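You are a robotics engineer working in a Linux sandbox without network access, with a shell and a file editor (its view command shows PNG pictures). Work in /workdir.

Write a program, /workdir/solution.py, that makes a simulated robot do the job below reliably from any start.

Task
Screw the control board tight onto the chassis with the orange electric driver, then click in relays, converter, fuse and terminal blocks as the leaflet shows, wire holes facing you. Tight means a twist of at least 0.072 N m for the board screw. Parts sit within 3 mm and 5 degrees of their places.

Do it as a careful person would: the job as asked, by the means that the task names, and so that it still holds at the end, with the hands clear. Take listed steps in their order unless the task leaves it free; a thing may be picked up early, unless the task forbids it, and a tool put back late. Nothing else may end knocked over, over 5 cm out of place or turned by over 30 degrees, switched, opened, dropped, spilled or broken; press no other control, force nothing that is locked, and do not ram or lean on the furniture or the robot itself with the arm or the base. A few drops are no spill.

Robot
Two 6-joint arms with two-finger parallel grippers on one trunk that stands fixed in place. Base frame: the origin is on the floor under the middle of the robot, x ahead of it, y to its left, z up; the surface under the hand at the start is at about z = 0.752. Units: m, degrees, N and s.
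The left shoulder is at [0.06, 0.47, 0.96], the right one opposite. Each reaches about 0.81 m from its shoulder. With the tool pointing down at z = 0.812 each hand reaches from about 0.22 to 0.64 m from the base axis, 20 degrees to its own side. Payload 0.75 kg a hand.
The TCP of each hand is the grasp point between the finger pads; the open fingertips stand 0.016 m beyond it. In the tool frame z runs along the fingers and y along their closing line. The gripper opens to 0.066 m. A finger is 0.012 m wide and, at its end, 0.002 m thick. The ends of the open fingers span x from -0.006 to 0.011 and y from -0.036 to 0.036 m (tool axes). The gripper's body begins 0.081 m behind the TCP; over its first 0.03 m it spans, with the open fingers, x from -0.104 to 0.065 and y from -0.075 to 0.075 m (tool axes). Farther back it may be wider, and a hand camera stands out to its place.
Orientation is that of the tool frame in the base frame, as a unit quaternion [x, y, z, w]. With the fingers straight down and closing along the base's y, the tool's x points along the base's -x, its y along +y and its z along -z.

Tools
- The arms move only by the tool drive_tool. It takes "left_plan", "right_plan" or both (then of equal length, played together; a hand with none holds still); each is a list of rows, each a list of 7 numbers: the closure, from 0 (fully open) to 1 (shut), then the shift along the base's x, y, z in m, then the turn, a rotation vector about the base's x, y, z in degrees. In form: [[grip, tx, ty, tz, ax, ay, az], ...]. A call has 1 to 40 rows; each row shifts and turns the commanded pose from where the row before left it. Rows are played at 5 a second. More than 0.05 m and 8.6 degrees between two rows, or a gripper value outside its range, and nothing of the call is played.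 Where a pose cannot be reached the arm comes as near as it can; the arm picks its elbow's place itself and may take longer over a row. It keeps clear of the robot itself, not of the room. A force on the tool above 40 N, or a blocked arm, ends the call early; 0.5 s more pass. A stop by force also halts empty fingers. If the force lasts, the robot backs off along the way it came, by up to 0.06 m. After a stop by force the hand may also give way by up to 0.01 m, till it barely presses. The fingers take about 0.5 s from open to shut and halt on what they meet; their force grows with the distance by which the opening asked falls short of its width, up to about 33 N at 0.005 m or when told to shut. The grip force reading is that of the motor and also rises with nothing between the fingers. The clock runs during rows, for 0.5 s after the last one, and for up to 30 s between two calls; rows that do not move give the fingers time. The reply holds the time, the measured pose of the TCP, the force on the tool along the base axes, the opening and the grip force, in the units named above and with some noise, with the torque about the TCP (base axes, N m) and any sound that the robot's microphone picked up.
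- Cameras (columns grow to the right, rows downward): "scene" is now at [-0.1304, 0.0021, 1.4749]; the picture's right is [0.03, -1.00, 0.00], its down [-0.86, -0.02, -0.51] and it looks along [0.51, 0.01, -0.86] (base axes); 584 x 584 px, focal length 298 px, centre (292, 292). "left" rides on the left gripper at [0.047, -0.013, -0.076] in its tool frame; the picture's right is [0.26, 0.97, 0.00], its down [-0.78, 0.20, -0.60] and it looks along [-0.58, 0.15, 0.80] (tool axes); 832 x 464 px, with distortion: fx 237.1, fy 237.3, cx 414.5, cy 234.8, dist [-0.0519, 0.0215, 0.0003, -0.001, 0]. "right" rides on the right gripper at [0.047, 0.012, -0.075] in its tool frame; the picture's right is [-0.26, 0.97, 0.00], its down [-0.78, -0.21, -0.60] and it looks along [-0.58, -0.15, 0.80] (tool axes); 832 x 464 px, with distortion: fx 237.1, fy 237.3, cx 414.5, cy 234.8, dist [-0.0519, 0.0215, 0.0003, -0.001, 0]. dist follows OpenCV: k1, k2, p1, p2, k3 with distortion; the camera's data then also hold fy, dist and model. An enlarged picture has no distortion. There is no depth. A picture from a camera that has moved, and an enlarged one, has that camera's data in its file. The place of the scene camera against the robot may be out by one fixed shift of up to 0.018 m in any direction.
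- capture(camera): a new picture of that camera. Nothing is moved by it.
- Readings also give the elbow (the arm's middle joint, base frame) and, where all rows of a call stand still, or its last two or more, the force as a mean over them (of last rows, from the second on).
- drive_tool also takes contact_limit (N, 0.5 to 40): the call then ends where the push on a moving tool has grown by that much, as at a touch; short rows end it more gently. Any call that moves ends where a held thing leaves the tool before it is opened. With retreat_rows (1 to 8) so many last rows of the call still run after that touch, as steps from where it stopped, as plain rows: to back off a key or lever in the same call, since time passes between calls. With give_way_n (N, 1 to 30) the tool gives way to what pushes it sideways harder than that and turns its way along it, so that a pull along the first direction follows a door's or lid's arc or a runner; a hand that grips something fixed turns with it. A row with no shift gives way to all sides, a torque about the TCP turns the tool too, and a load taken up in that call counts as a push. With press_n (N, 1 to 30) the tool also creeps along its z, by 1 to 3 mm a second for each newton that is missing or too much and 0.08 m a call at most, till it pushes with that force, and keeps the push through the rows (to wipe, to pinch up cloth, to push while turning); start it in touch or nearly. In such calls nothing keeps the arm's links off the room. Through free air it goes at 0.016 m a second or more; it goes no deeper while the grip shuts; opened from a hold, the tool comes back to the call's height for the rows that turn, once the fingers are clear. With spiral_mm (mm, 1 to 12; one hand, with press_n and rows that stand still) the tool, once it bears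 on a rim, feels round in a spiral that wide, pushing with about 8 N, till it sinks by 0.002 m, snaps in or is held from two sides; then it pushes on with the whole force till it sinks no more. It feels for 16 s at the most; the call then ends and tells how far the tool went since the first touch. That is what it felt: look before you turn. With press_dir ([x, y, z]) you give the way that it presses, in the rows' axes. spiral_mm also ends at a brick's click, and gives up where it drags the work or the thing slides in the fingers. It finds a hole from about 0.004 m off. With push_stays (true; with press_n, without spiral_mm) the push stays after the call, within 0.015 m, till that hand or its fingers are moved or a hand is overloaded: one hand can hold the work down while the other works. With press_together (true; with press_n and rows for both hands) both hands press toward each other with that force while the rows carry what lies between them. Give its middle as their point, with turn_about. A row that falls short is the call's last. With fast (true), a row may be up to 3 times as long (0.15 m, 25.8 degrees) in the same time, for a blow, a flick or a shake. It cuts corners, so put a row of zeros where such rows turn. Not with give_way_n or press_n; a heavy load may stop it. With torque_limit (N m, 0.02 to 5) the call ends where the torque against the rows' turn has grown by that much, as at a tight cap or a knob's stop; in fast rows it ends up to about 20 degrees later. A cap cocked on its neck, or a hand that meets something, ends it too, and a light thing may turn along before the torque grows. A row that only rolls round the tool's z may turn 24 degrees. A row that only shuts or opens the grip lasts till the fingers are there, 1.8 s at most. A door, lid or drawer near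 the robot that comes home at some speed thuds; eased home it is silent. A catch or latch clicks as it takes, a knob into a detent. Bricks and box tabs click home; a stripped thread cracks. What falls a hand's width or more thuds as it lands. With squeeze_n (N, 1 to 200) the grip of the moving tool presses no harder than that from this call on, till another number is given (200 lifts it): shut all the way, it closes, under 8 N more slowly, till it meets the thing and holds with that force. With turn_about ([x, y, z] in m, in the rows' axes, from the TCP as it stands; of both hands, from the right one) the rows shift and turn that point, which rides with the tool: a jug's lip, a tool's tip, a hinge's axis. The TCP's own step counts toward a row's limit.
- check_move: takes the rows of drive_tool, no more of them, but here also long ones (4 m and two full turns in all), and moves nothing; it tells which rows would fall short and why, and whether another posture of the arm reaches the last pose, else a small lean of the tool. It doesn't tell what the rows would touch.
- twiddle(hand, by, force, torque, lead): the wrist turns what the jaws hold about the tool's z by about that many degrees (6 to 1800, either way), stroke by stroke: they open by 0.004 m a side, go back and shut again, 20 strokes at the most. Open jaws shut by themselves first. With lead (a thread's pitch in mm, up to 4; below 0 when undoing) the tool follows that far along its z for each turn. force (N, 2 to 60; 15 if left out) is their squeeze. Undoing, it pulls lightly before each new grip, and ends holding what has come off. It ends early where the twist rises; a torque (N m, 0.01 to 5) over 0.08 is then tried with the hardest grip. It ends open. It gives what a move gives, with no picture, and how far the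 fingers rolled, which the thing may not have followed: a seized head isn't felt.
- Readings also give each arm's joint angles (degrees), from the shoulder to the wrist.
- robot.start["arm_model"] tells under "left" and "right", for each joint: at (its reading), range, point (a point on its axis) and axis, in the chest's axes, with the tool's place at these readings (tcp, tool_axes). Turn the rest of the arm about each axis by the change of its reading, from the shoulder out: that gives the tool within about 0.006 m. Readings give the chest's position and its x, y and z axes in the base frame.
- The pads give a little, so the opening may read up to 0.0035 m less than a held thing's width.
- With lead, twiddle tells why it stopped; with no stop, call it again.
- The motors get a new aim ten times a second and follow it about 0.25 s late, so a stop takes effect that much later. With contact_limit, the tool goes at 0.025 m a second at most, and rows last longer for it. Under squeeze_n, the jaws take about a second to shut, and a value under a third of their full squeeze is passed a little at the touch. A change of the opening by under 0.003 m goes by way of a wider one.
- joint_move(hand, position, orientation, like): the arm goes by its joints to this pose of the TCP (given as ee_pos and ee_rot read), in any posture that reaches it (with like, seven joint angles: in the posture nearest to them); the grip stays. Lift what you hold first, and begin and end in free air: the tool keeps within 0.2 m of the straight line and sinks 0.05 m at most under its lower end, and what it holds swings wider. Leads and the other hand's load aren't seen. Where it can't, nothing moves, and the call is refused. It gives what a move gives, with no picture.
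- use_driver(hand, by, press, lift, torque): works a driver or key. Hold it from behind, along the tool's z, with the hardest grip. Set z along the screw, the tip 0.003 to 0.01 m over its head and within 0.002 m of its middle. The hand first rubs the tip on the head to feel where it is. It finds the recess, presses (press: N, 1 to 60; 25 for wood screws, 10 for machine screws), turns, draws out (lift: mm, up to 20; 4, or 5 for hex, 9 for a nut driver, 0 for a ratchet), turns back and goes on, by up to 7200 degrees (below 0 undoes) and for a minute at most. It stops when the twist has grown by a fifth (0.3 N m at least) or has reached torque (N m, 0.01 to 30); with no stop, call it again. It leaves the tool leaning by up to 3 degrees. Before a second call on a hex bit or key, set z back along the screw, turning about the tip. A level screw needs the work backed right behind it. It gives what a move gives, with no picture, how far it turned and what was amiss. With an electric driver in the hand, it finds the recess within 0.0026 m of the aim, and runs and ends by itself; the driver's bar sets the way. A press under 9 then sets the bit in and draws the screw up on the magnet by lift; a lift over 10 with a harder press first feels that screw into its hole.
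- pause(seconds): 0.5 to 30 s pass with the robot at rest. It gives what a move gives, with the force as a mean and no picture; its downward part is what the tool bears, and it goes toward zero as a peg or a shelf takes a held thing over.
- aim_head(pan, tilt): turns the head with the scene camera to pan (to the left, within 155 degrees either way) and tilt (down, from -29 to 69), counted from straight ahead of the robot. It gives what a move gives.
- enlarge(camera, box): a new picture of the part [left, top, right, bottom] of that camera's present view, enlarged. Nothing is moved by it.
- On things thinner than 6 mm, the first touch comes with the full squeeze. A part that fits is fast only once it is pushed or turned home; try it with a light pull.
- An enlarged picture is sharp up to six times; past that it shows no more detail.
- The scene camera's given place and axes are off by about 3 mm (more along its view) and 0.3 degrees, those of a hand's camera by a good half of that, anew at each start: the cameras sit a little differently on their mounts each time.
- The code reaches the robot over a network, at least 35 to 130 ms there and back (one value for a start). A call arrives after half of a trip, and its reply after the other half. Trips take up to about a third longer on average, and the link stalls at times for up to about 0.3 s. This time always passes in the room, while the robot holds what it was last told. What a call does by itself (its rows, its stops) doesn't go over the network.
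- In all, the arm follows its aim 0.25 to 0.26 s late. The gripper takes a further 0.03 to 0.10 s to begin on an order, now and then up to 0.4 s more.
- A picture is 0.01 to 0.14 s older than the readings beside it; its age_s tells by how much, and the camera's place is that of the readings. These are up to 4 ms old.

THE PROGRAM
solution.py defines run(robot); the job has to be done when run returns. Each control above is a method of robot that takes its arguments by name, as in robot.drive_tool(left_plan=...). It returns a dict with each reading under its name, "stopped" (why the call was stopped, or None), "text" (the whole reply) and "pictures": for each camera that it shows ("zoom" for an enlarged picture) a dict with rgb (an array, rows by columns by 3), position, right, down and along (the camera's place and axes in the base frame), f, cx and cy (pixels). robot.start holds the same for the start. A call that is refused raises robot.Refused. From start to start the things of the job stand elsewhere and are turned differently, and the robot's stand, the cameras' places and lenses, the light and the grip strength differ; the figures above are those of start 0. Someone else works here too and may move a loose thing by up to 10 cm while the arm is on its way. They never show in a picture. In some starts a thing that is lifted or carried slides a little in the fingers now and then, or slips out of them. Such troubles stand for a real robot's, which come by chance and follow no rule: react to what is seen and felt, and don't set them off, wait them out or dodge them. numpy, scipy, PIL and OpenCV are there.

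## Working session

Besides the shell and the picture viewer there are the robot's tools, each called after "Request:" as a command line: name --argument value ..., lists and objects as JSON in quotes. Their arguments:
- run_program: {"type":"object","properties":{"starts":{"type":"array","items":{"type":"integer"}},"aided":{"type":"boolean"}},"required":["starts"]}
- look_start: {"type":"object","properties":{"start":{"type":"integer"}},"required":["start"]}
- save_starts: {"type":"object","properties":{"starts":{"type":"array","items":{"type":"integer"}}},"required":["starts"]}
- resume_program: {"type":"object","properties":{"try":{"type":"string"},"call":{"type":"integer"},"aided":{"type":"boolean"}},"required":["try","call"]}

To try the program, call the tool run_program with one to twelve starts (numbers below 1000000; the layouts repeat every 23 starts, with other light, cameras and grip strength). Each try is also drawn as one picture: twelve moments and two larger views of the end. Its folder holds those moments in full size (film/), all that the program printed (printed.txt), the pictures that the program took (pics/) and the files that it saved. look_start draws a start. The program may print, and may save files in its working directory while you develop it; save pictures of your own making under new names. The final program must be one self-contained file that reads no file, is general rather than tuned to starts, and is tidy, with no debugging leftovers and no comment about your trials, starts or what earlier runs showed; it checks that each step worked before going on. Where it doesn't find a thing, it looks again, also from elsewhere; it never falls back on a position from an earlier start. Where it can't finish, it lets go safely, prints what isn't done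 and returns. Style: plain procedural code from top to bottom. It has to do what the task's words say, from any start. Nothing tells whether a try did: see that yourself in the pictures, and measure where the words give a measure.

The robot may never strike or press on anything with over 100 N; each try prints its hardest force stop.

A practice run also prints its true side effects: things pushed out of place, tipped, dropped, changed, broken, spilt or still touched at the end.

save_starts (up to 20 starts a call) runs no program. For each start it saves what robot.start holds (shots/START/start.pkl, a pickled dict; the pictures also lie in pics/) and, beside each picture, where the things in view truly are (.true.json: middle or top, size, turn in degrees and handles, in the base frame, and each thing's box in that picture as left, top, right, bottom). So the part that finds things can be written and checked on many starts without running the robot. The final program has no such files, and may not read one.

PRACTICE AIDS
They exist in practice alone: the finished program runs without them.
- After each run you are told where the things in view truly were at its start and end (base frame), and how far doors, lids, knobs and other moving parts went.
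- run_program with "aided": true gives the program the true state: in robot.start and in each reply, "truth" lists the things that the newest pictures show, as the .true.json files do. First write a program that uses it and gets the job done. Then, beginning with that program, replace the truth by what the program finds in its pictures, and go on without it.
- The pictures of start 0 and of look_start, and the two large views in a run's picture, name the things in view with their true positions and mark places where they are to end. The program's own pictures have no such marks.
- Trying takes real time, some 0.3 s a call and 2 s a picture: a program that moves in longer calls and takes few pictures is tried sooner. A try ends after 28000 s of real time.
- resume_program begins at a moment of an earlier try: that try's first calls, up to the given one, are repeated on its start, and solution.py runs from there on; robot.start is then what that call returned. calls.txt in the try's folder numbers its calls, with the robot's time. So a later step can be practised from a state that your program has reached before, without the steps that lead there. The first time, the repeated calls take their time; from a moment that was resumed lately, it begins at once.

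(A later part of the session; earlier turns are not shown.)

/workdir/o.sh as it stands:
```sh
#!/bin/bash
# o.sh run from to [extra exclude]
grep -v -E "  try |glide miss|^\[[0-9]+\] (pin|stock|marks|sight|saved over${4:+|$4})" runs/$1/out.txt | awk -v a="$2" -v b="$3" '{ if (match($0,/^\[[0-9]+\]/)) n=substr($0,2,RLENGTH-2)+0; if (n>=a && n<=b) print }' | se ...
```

View /workdir/runs/048_start264/film.png

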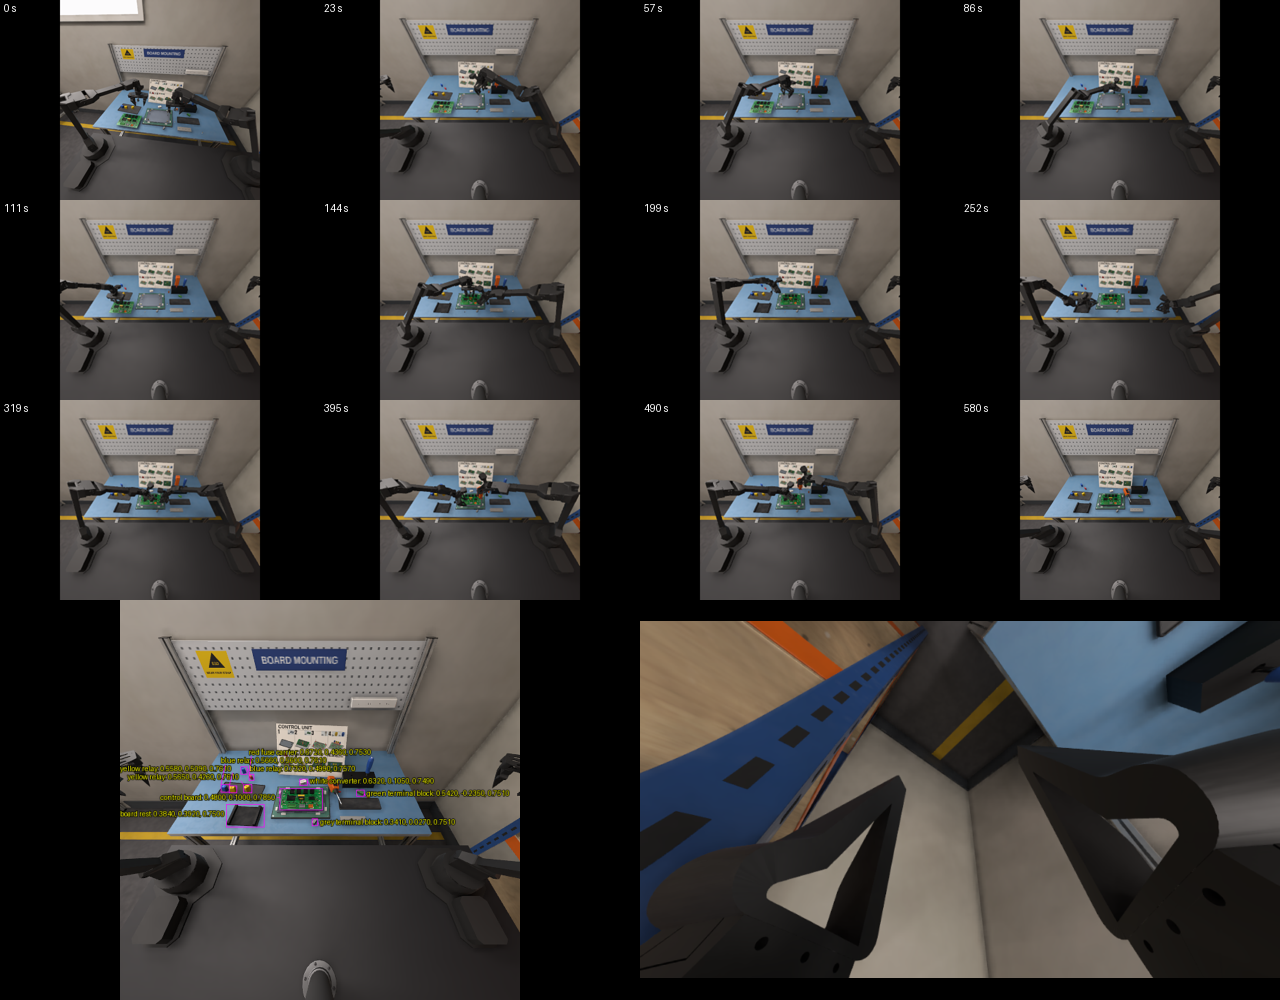

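```bash
cd /workdir && cp solution.py dev/good_048.py; ls runs/048_start264 runs/048_start264/pics | head -30; ls runs/048_start264/pics | tail -3; sed -n '225,449p' runs/048_start264/calls.txt | cut -c1-110 | awk '{printf "%s | ", $0} NR%1==0{print ""}' | head -60; cat dev/full.py; cat dev/hooks.py
```

```text
runs/048_start264:
calls.txt
film
film.png
pics
printed.txt
solution.py

runs/048_start264/pics:
000_left.json
000_left.png
000_right.json
000_right.png
000_scene.json
000_scene.png
007_scene.json
007_scene.png
008_scene.json
008_scene.png
009_zoom.json
009_zoom.png
010_zoom.json
010_zoom.png
011_zoom.json
011_zoom.png
012_zoom.json
012_zoom.png
013_zoom.json
013_zoom.png
014_zoom.json
482_zoom.png
483_zoom.json
483_zoom.png
225 307.1 s drive_tool | 
226 307.2 s enlarge | 
227 307.4 s enlarge | 
228 307.5 s enlarge | 
229 307.6 s enlarge | 
230 310.4 s drive_tool | 
231 311.6 s drive_tool | 
232 311.7 s enlarge | 
233 311.9 s enlarge | 
234 312.0 s enlarge | 
235 312.1 s enlarge | 
236 313.9 s drive_tool | 
237 314.7 s drive_tool | 
238 315.5 s drive_tool | 
239 317.1 s drive_tool | 
240 318.5 s drive_tool | 
241 319.4 s drive_tool | 
242 321.0 s drive_tool | 
243 322.4 s drive_tool | 
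244 323.8 s drive_tool | 
245 324.1 s enlarge | 
246 324.2 s enlarge | 
247 324.3 s enlarge | 
248 325.5 s drive_tool | 
249 327.5 s drive_tool | 
250 327.6 s enlarge | 
251 327.7 s enlarge | 
252 327.8 s enlarge | 
253 333.0 s drive_tool | 
254 333.1 s enlarge | 
255 333.3 s enlarge | 
256 333.4 s enlarge | 
257 335.7 s drive_tool | 
258 335.8 s enlarge | 
259 337.6 s drive_tool | 
260 339.1 s drive_tool | 
261 342.6 s drive_tool | 
262 347.3 s drive_tool | 
263 350.9 s drive_tool | 
264 355.5 s drive_tool | 
265 355.6 s enlarge | 
266 355.8 s enlarge | 
267 355.9 s enlarge | 
268 356.0 s enlarge | 
269 356.1 s enlarge | 
270 357.9 s drive_tool | 
271 358.0 s enlarge | 
272 358.1 s enlarge | 
273 358.2 s enlarge | 
274 358.4 s enlarge | 
275 358.8 s enlarge | 
276 358.9 s enlarge | 
277 360.2 s drive_tool | 
278 361.0 s drive_tool | 
279 361.8 s drive_tool | 
280 362.6 s drive_tool | 
281 364.2 s drive_tool | 
282 365.8 s drive_tool | 
283 367.3 s drive_tool | 
284 368.9 s drive_tool | 

import traceback, json
def run(robot):
    real = sys.stdout
    robot = begin(robot)
    cfg = json.load(open('/workdir/dev/cfg.json'))
    if robot.start['t'] > 0: job = load(robot, cfg['resume'])
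    else: job = new_job(robot); job['at'] = 0
    steps = steps_of(job)[:cfg.get('upto', 99)]
    try:
        if robot.start['t'] > 0 and cfg.get('tidy'): tidy_up(job)
        while job['at'] < len(steps):
            note('STEP', job['at'], steps[job['at']][0])
            if not attempt(job, *steps[job['at']]): break
            job['at'] += 1; save(job, 'step%02d' % job['at'])
        stand_down(job)
    except Exception:
        traceback.print_exc(file=sys.stdout); save(job, 'crash')
    save(job, 'end')
    sys.stdout = real
    print('done', job['at'], 'of', len(steps))
    print(''.join([l for l in open('out.txt') if l.startswith(('While', 'Traceback'))][:22]))

import pickle, time, sys, os, glob
np.set_printoptions(precision=2, suppress=True, linewidth=220)
DEV = {'n': 0, 'k': 0, 'sk': True}
def note(*a):
    print('[%d]' % DEV['n'], *['%.3g' % x if isinstance(x, (float, np.floating)) else x for x in a])
def draw(pic, model, frame, im=None, sc=1, blockers=()):
    if im is None: im = cv2.resize(np.clip(pic['rgb'][:, :, ::-1], 0, 255).astype(np.uint8), None, fx=sc, fy=sc, interpolation=cv2.INTER_CUBIC)
    keep, found, n, w = match_edges(pic, model, frame, 3, blockers)
    uv = project(pic, carry(frame, model['edges'][keep, AT]))
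    for a, b, c in zip(uv, found, w):
        ok = c > 0.3 and norm(a - b) < 1.3
        cv2.circle(im, tuple((((a + .5) * sc - .5) * 8).round().astype(int).tolist()), 7, (255, 0, 255) if ok else (0, 0, 255), -1, cv2.LINE_AA, 3)
    return im
def sketch(job, pic, model, frame, blockers=()):
    if isinstance(DEV['sk'], list): DEV['sk'].append(draw(pic, model, frame, blockers=blockers))
    elif DEV['sk']:
        DEV['k'] += 1
        cv2.imwrite('sk_%04d_%03d.jpg' % (DEV['n'], DEV['k']), draw(pic, model, frame, blockers=blockers), [cv2.IMWRITE_JPEG_QUALITY, 85])
class Rec:
    def __init__(s, robot):
        s.robot = robot; s.start = robot.start; s.Refused = robot.Refused; s.r = robot.start; s.f = open('log2.pkl', 'wb'); s.truth = list(robot.start.get('truth', []))
    def __getattr__(s, name):
        def call(**k):
            t = time.time(); r = getattr(s.robot, name)(**k); DEV['n'] += 1
            if 'left_ee_pos' in r: s.r = r
            if r.get('truth'): s.truth = r['truth']
            pickle.dump((DEV['n'], name, k, {a: b for a, b in r.items() if a != 'pictures'}, time.time() - t), s.f); s.f.flush()
            extra = {a: b for a, b in r.items() if not a.startswith(('left', 'right', 'chest', 'head')) and 'times;' not in a and a not in ('t', 'text', 'pictures', 'truth', 'taken', 'stops so far') and b is not None}
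            if 'out of reach' in r.get('text', ''): extra['oor'] = [l for l in r['text'].split('\n') if 'out of reach' in l]
            if extra: print('   #', DEV['n'], name, extra)
            return r
        return call
class Slim(pickle.Pickler):
    def persistent_id(s, o):
        if isinstance(o, dict):
            for k, m in MODELS.items():
                if o is m: return ('m', k)
        if isinstance(o, Rec): return ('r', 0)
        if isinstance(o, np.ndarray) and o.size > 200000: return ('a', o.shape)
class Fat(pickle.Unpickler):
    def persistent_load(s, p): return MODELS[p[1]] if p[0] == 'm' else None if p[0] == 'r' else np.full(p[1], 255, np.uint8)
def save(job, tag):
    Slim(open('job_%04d_%s.pkl' % (DEV['n'], tag.replace(' ', '_')), 'wb')).dump((job, DEV['n']))
    note('saved', tag, 't=%.0f' % job['robot'].r['t'], 'cpu=%.0f' % time.process_time())
def snapped(f):
    def g(job, *a, **k):
        if isinstance(job['robot'], Rec): Slim(open('fn_%04d_%s.pkl' % (DEV['n'], f.__name__), 'wb')).dump((job, a, k))
        return f(job, *a, **k)
    return g
for _n in ('look_closely', 'measure_load', 'see_seated', 'sight', 'survey', 'take'): globals()[_n] = snapped(globals()[_n])
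def load(robot, pattern):
    job, DEV['n'] = Fat(open(sorted(glob.glob('/workdir/runs/' + pattern))[-1], 'rb')).load()
    job['robot'] = robot; job.setdefault('lost at', {}); job.setdefault('failures', 0)
    for a in job['arms']: a.setdefault('first hold', a['hold'])
    for a in job['arms']: a['rest'][:3, :3] = Rotation.from_matrix(a['rest'][:3, :3]).as_matrix()
    for t in job['things']:
        t.setdefault('shaken', t['kind'] in job['lost at']); t.setdefault('faint', False)
        if t['kind'] in MODELS: t['model'] = MODELS[t['kind']]
    return job
def begin(robot):
    sys.stdout = open('out.txt', 'w', buffering=1)
    return Rec(robot)
def sketch_all(job, p):
    if DEV['sk'] is False: return
    im = None
    for t in standing(job)[1:]: im = draw(p, t['model'], t['frame'], im, 1, blockers_for(job, [t]))
    if isinstance(DEV['sk'], list): return DEV['sk'].append(im)
    cv2.imwrite('survey_%04d.jpg' % DEV['n'], im)
```

```bash
cd /workdir && python3 - <<'E'
import re,itertools
L=[l.split() for l in open('runs/048_start264/calls.txt') if l[0].isdigit()]
for k,g in itertools.groupby(L[250:],key=lambda l:l[3]):
    g=list(g);print(g[0][0],g[0][1],k,len(g),' '.join(g[-1][4:]),end=' | ')
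E
echo; ls runs/048_start264/pics | grep png | awk -F_ '$1>280{printf "%s ", $1}'; cat pp.py
```

```text
251 327.7 enlarge 2  | 253 333.0 drive_tool 1  | 254 333.1 enlarge 3  | 257 335.7 drive_tool 1  | 258 335.8 enlarge 1  | 259 337.6 drive_tool 6  | 265 355.6 enlarge 5  | 270 357.9 drive_tool 1  | 271 358.0 enlarge 6  | 277 360.2 drive_tool 15  | 292 379.3 enlarge 3  | 295 381.3 drive_tool 1  | 296 381.4 enlarge 5  | 301 383.1 drive_tool 18  | 319 409.7 enlarge 5  | 324 412.9 drive_tool 1  | 325 412.9 enlarge 6  | 331 415.1 drive_tool 14  | 345 437.6 enlarge 3  | 348 439.7 drive_tool 1  | 349 439.8 enlarge 5  | 354 441.6 drive_tool 14  | 368 464.4 enlarge 3  | 371 466.8 drive_tool 1  | 372 466.9 enlarge 5  | 377 469.1 drive_tool 26  | 403 512.3 enlarge 3  | 406 514.3 drive_tool 1  | 407 514.4 enlarge 5  | 412 516.6 drive_tool 15  | 427 539.3 enlarge 3  | 430 541.5 drive_tool 1  | 431 541.6 enlarge 3  | 434 544.1 drive_tool 3  | 437 551.4 enlarge 2  | 439 553.0 drive_tool 2  | 441 558.2 enlarge 2  | 443 563.6 drive_tool 2  | 445 570.5 pause 1  | 446 571.5 drive_tool 2  | 448 574.5 joint_move 1  | 449 579.5 drive_tool 1  | 
281 282 283 285 286 287 290 298 299 300 301 302 304 305 306 307 308 309 326 327 328 330 331 332 333 334 354 355 356 357 358 360 361 362 363 364 365 381 382 383 386 387 388 389 390 406 407 408 410 411 412 413 414 442 443 444 446 447 448 449 450 467 468 469 471 472 473 478 479 482 483 import sys,glob,cv2,numpy as np
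exec(open('/workdir/dev/env.py').read())
run,cols,sc=sys.argv[1],int(sys.argv[2]),float(sys.argv[3])
fs=[f for p in sys.argv[4:] for f in sorted(glob.glob('runs/%s/pics/%s_*.png'%(run,p.zfill(3))))]
ims=[]
for f in fs:
    i=cv2.imread(f);i=cv2.resize(i,None,fx=464/i.shape[0],fy=464/i.shape[0]);w=i.shape[1];i=i[:,(w-464)//2:(w+464)//2].copy()
    ims.append(cv2.putText(i,f.split('/')[-1][:3],(5,25),0,.8,(255,255,0),2))
show('a',ims,cols,sc)
```

```bash
cd /workdir && python3 pp.py 048_start264 6 0.55 360 361 362 363 364 365 381 382 386 387 389 390 406 407 410 411 413 414 442 443 446 447 449 450 467 468 471 472 478 479
```

```text
(no output)
```

View /workdir/view/a.jpg

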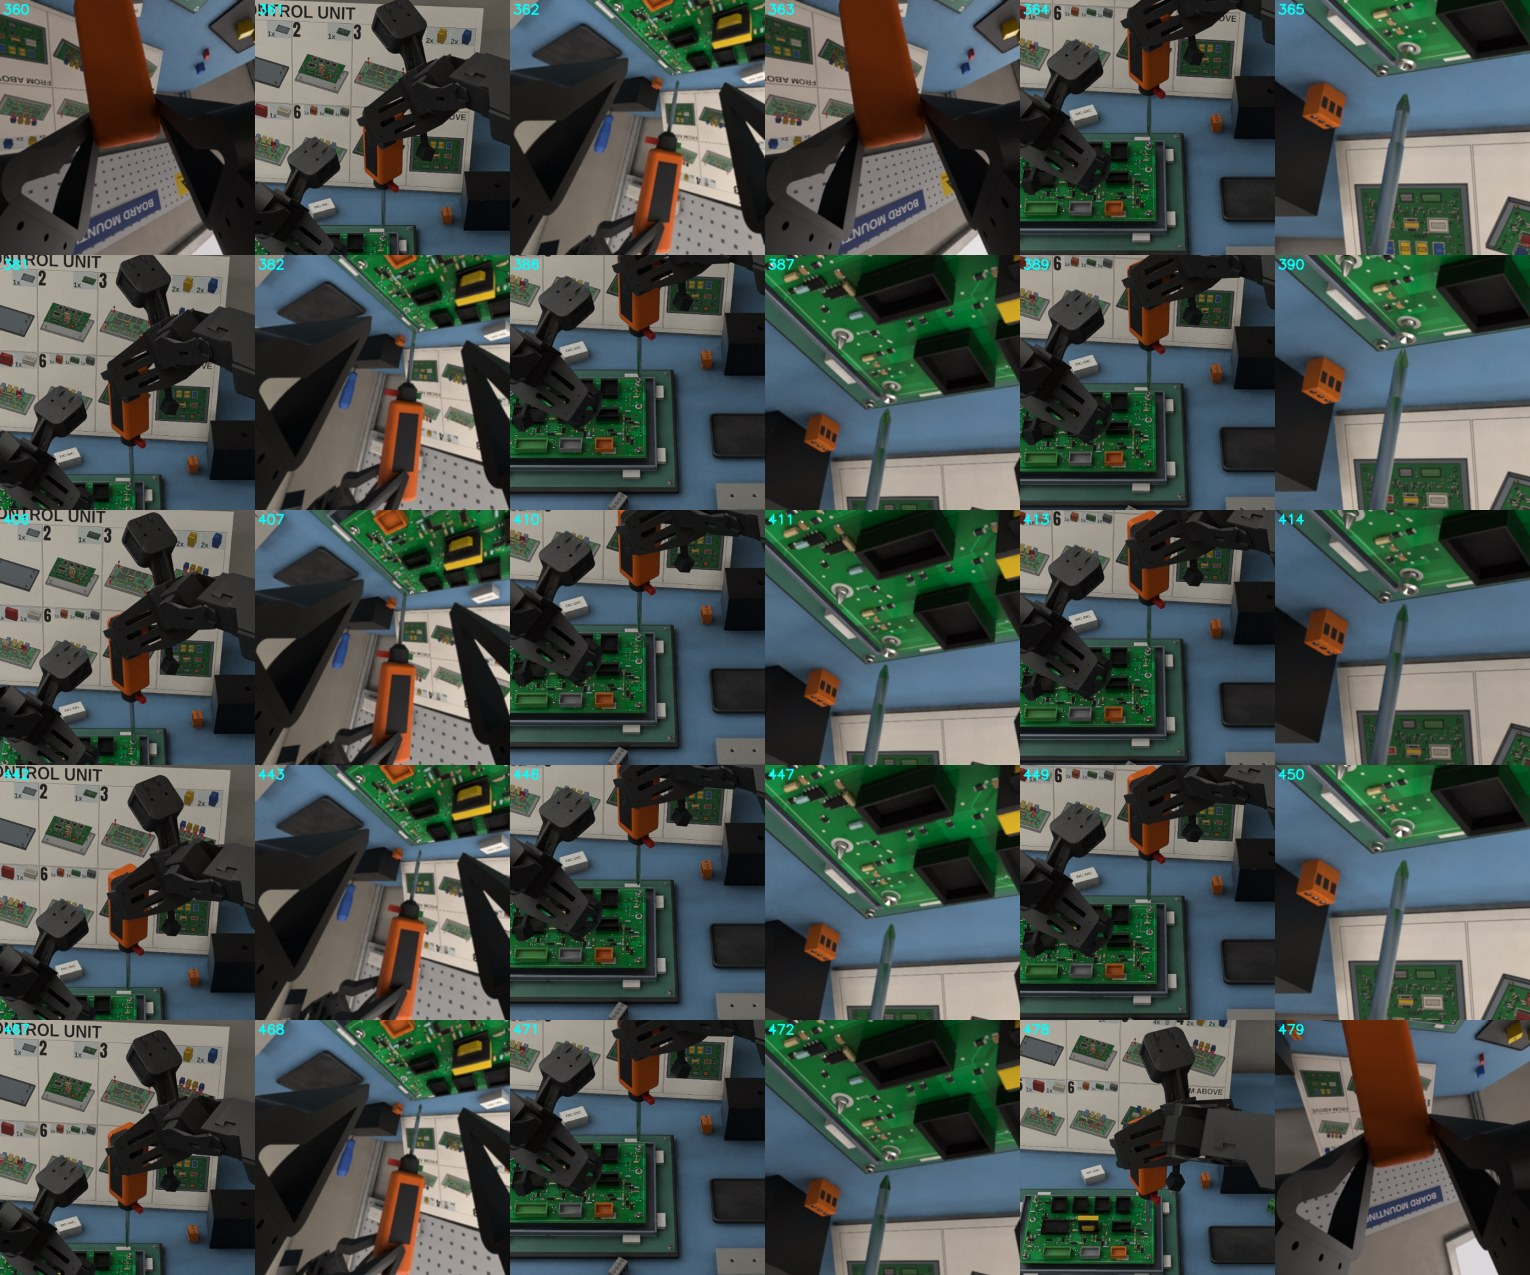

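```bash
cd /workdir && cat dev/drivestat.py; cat dev/tightchk.py; grep -h "^   #" runs/04[47]*/out.txt | sed -E 's/^   # [0-9]+ //' | cut -c1-150 | sort | uniq -c | sort -rn | head -20; ./o.sh 047_start253 243 322 | grep "drive\|tip\|tight" | cut -c1-100
```

```text
import sys,re,pickle
exec(open('/workdir/dev/env.py').read())
S=[]
for pat in sys.argv[1:]:
  for d in sorted(glob.glob('/workdir/runs/%s_start*'%pat)):
    if not os.path.exists(d+'/log2.pkl'): continue
    run=d.split('/')[-1]; L={l[0]:l for l in log(run)}
    hole=None;seq=[];last=-9;B=None
    for l in open(d+'/out.txt'):
        if 'STEP' in l and 'tighten' in l: hole=eval(re.search(r'\(.*?\)',l).group())
        if '] drive ' in l:
            n=int(l[1:].split(']')[0]);h=float(l.split()[2])
            if n not in L: continue
            hand='left' if 'left_plan' in L[n][2] else 'right'
            T=L[n][3].get('truth') or []
            b=[t for t in T if 'control board' in t['name']]
            if b: B=np.array(b[0]['centre'])
            s=[t for t in T if B is not None and 'board screw' in t['name'] and norm(np.array(t['centre'])[:2]-B[:2]-np.array(hole)*MM)<0.01]
            if n!=last+1: seq=[];S.append((run,hole,n,seq))
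            last=n
            seq.append((h,L[n][3][hand+'_ft_torque'][2],s[0]['centre'][2] if s else np.nan,s[0]['yaw'] if s else np.nan))
pickle.dump(S,open('/workdir/dev/drives.pkl','wb'));print(len(S))
import sys,re
exec(open('/workdir/dev/env.py').read())
for d in sorted(glob.glob('/workdir/runs/%s_start*'%sys.argv[1])):
    run=d.split('/')[-1]
    L=tape(run)[0]
    lines=open(d+'/out.txt').read().split('\n')
    out=[]
    for i,l in enumerate(lines):
        if 'is tight' in l:
            ds=[x for x in lines[:i] if '] drive ' in x]
            n=int(ds[-1][1:].split(']')[0])
            a=L[n][2];hand='left' if 'left_plan' in a else 'right'
            hole=eval(re.search(r'\(.*?\)',l).group())
            row=[]
            for m in range(n-2,n+3):
                T=L[m][3].get('truth') or []
                b=[t for t in T if 'control board' in t['name']]
                if b: B=np.array(b[0]['centre'])
                S=[t for t in T if 'board screw' in t['name'] and norm(np.array(t['centre'])[:2]-B[:2]-np.array(hole)*MM)<0.01]
                row.append('%s:%.0f'%(('%.4f'%S[0]['centre'][2])[3:],S[0]['yaw']) if S else '-')
            out.append(' '.join(row)+' tq %.2f %.2f'%(L[n][3][hand+'_ft_torque'][2],L[n+1][3][hand+'_ft_torque'][2]))
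    print(run[-3:],' | '.join(out))
    216 drive_tool {'heard': 'snap'}
      2 drive_tool {'oor': ["right hand out of reach, approached as far as the arm can: row 8 (row 8: the arm can't take that pose from this posture; short by
      1 drive_tool {'stopped': 'stopped in row 7 (left hand): the force on the tool passed its limit at 40 N (the readings are from after the stop); the comma
      1 drive_tool {'stopped': 'stopped in row 27 (right hand): the arm was blocked; the commanded pose is now the measured one', 'stopped in row 27 (right ha
      1 drive_tool {'stopped': 'stopped in row 20 (right hand): the arm was blocked; the commanded pose is now the measured one', 'stopped in row 20 (right ha
      1 drive_tool {'stopped': 'stopped in row 2 (left hand): the force on the tool passed its limit at 40 N (the readings are from after the stop); the comma
      1 drive_tool {'stopped': 'stopped in row 1 (left hand): the held thing left the tool; the commanded pose is now the measured one', 'stopped in row 1 (le
      1 drive_tool {'oor': ["right hand out of reach, approached as far as the arm can: row 17 (row 17: the arm can't take that pose from this posture; short 
      1 drive_tool {'oor': ["right hand out of reach, approached as far as the arm can: row 16 (row 16: the arm can't take that pose from this posture; short 
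      1 drive_tool {'oor': ["left hand out of reach, approached as far as the arm can: row 24 (row 24: the arm can't take that pose from this posture; short b
      1 drive_tool {'oor': ["left hand out of reach, approached as far as the arm can: row 10 (row 10: the arm can't take that pose from this posture; short b
[243] STEP 10 tighten the screw at (63, -100)
[250] load 366 0.845 [-0.9 -0.03 -0.59 -0.99 -0.37 -1. ] tip [-1.83 -0.07 0.35]
[255] load 383 0.84 [-0.02 0.07 -0.12 -0.04 -0.03 -0.29] tip [-0.11 -0.55 -0.05]
[257] tip 253 0.827 [0.37 -0. 0.15]
[260] drive 6.11 [0.16, -0.27, 0.05]
[261] drive 5.71 [-0.08, 0.04, 0.05]
[262] drive 4.73 [-0.28, 0.08, -0.01]
[263] drive 4.15 [0.34, -0.37, 0.02]
[264] drive 3.71 [-0.2, 0.14, 0.06]
[265] drive 3.23 [-0.14, -0.02, 0.03]
[266] drive 2.91 [-0.2, 0.11, 0.03]
[267] drive 2.36 [-0.13, -0.13, -0.02]
[268] drive 1.7 [0.23, -0.3, 0.0]
[269] drive 1.43 [-0.07, -0.25, -0.05]
[270] drive 0.217 [0.22, -0.48, 0.05]
[271] drive 1.16 [0.1, -0.16, 0.01]
[272] drive 0.885 [-0.19, 0.02, -0.01]
[273] drive 0.687 [0.26, -0.22, -0.01]
[274] drive -0.322 [0.27, -0.34, 0.02]
[275] drive 0.505 [-0.1, -0.06, -0.02]
[276] drive 0.471 [-0.15, -0.11, 0.01]
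[281] load 379 0.831 [-0.88 -0.3 -0.53 -0.69 0.19 -0.22] tip [-0.43 0.84 -0.96]
[287] tip 262 0.851 [-0.2 -0.51 0.34]
[293] drive 3.41 [-0.19, 0.22, -0.01]
[294] drive 3.36 [-0.15, 0.1, 0.05]
[295] drive 3.32 [-0.21, 0.34, 0.03]
[296] drive 3.46 [-0.21, 0.18, -0.01]
[297] drive -0.739 [0.14, -0.05, 0.01]
[298] drive -0.999 [0.21, 0.07, 0.06]
[299] drive -0.81 [0.16, 0.07, 0.08]
[300] drive -0.834 [0.41, -0.06, 0.01]
[301] drive -0.75 [0.44, -0.09, 0.02]
[302] drive -0.855 [0.54, 0.1, 0.05]
[303] drive -0.714 [0.16, -0.11, -0.01]
[308] load 372 0.827 [0.15 0.25 -0.6 -0.25 0.59 0.16] tip [1.55 1.24 -2. ]
[314] tip 250 0.82 [-0.11 -0.85 0.24]
[318] drive 1.23 [-0.39, 0.29, 0.05]
[319] drive 0.433 [-0.12, -0.05, 0.05]
[320] drive 0.34 [-0.17, 0.32, 0.49]
The screw at (63, -100) is tight: it twists back with 0.44 N m.
[322] STEP 11 tighten the screw at (-63, 100)
```

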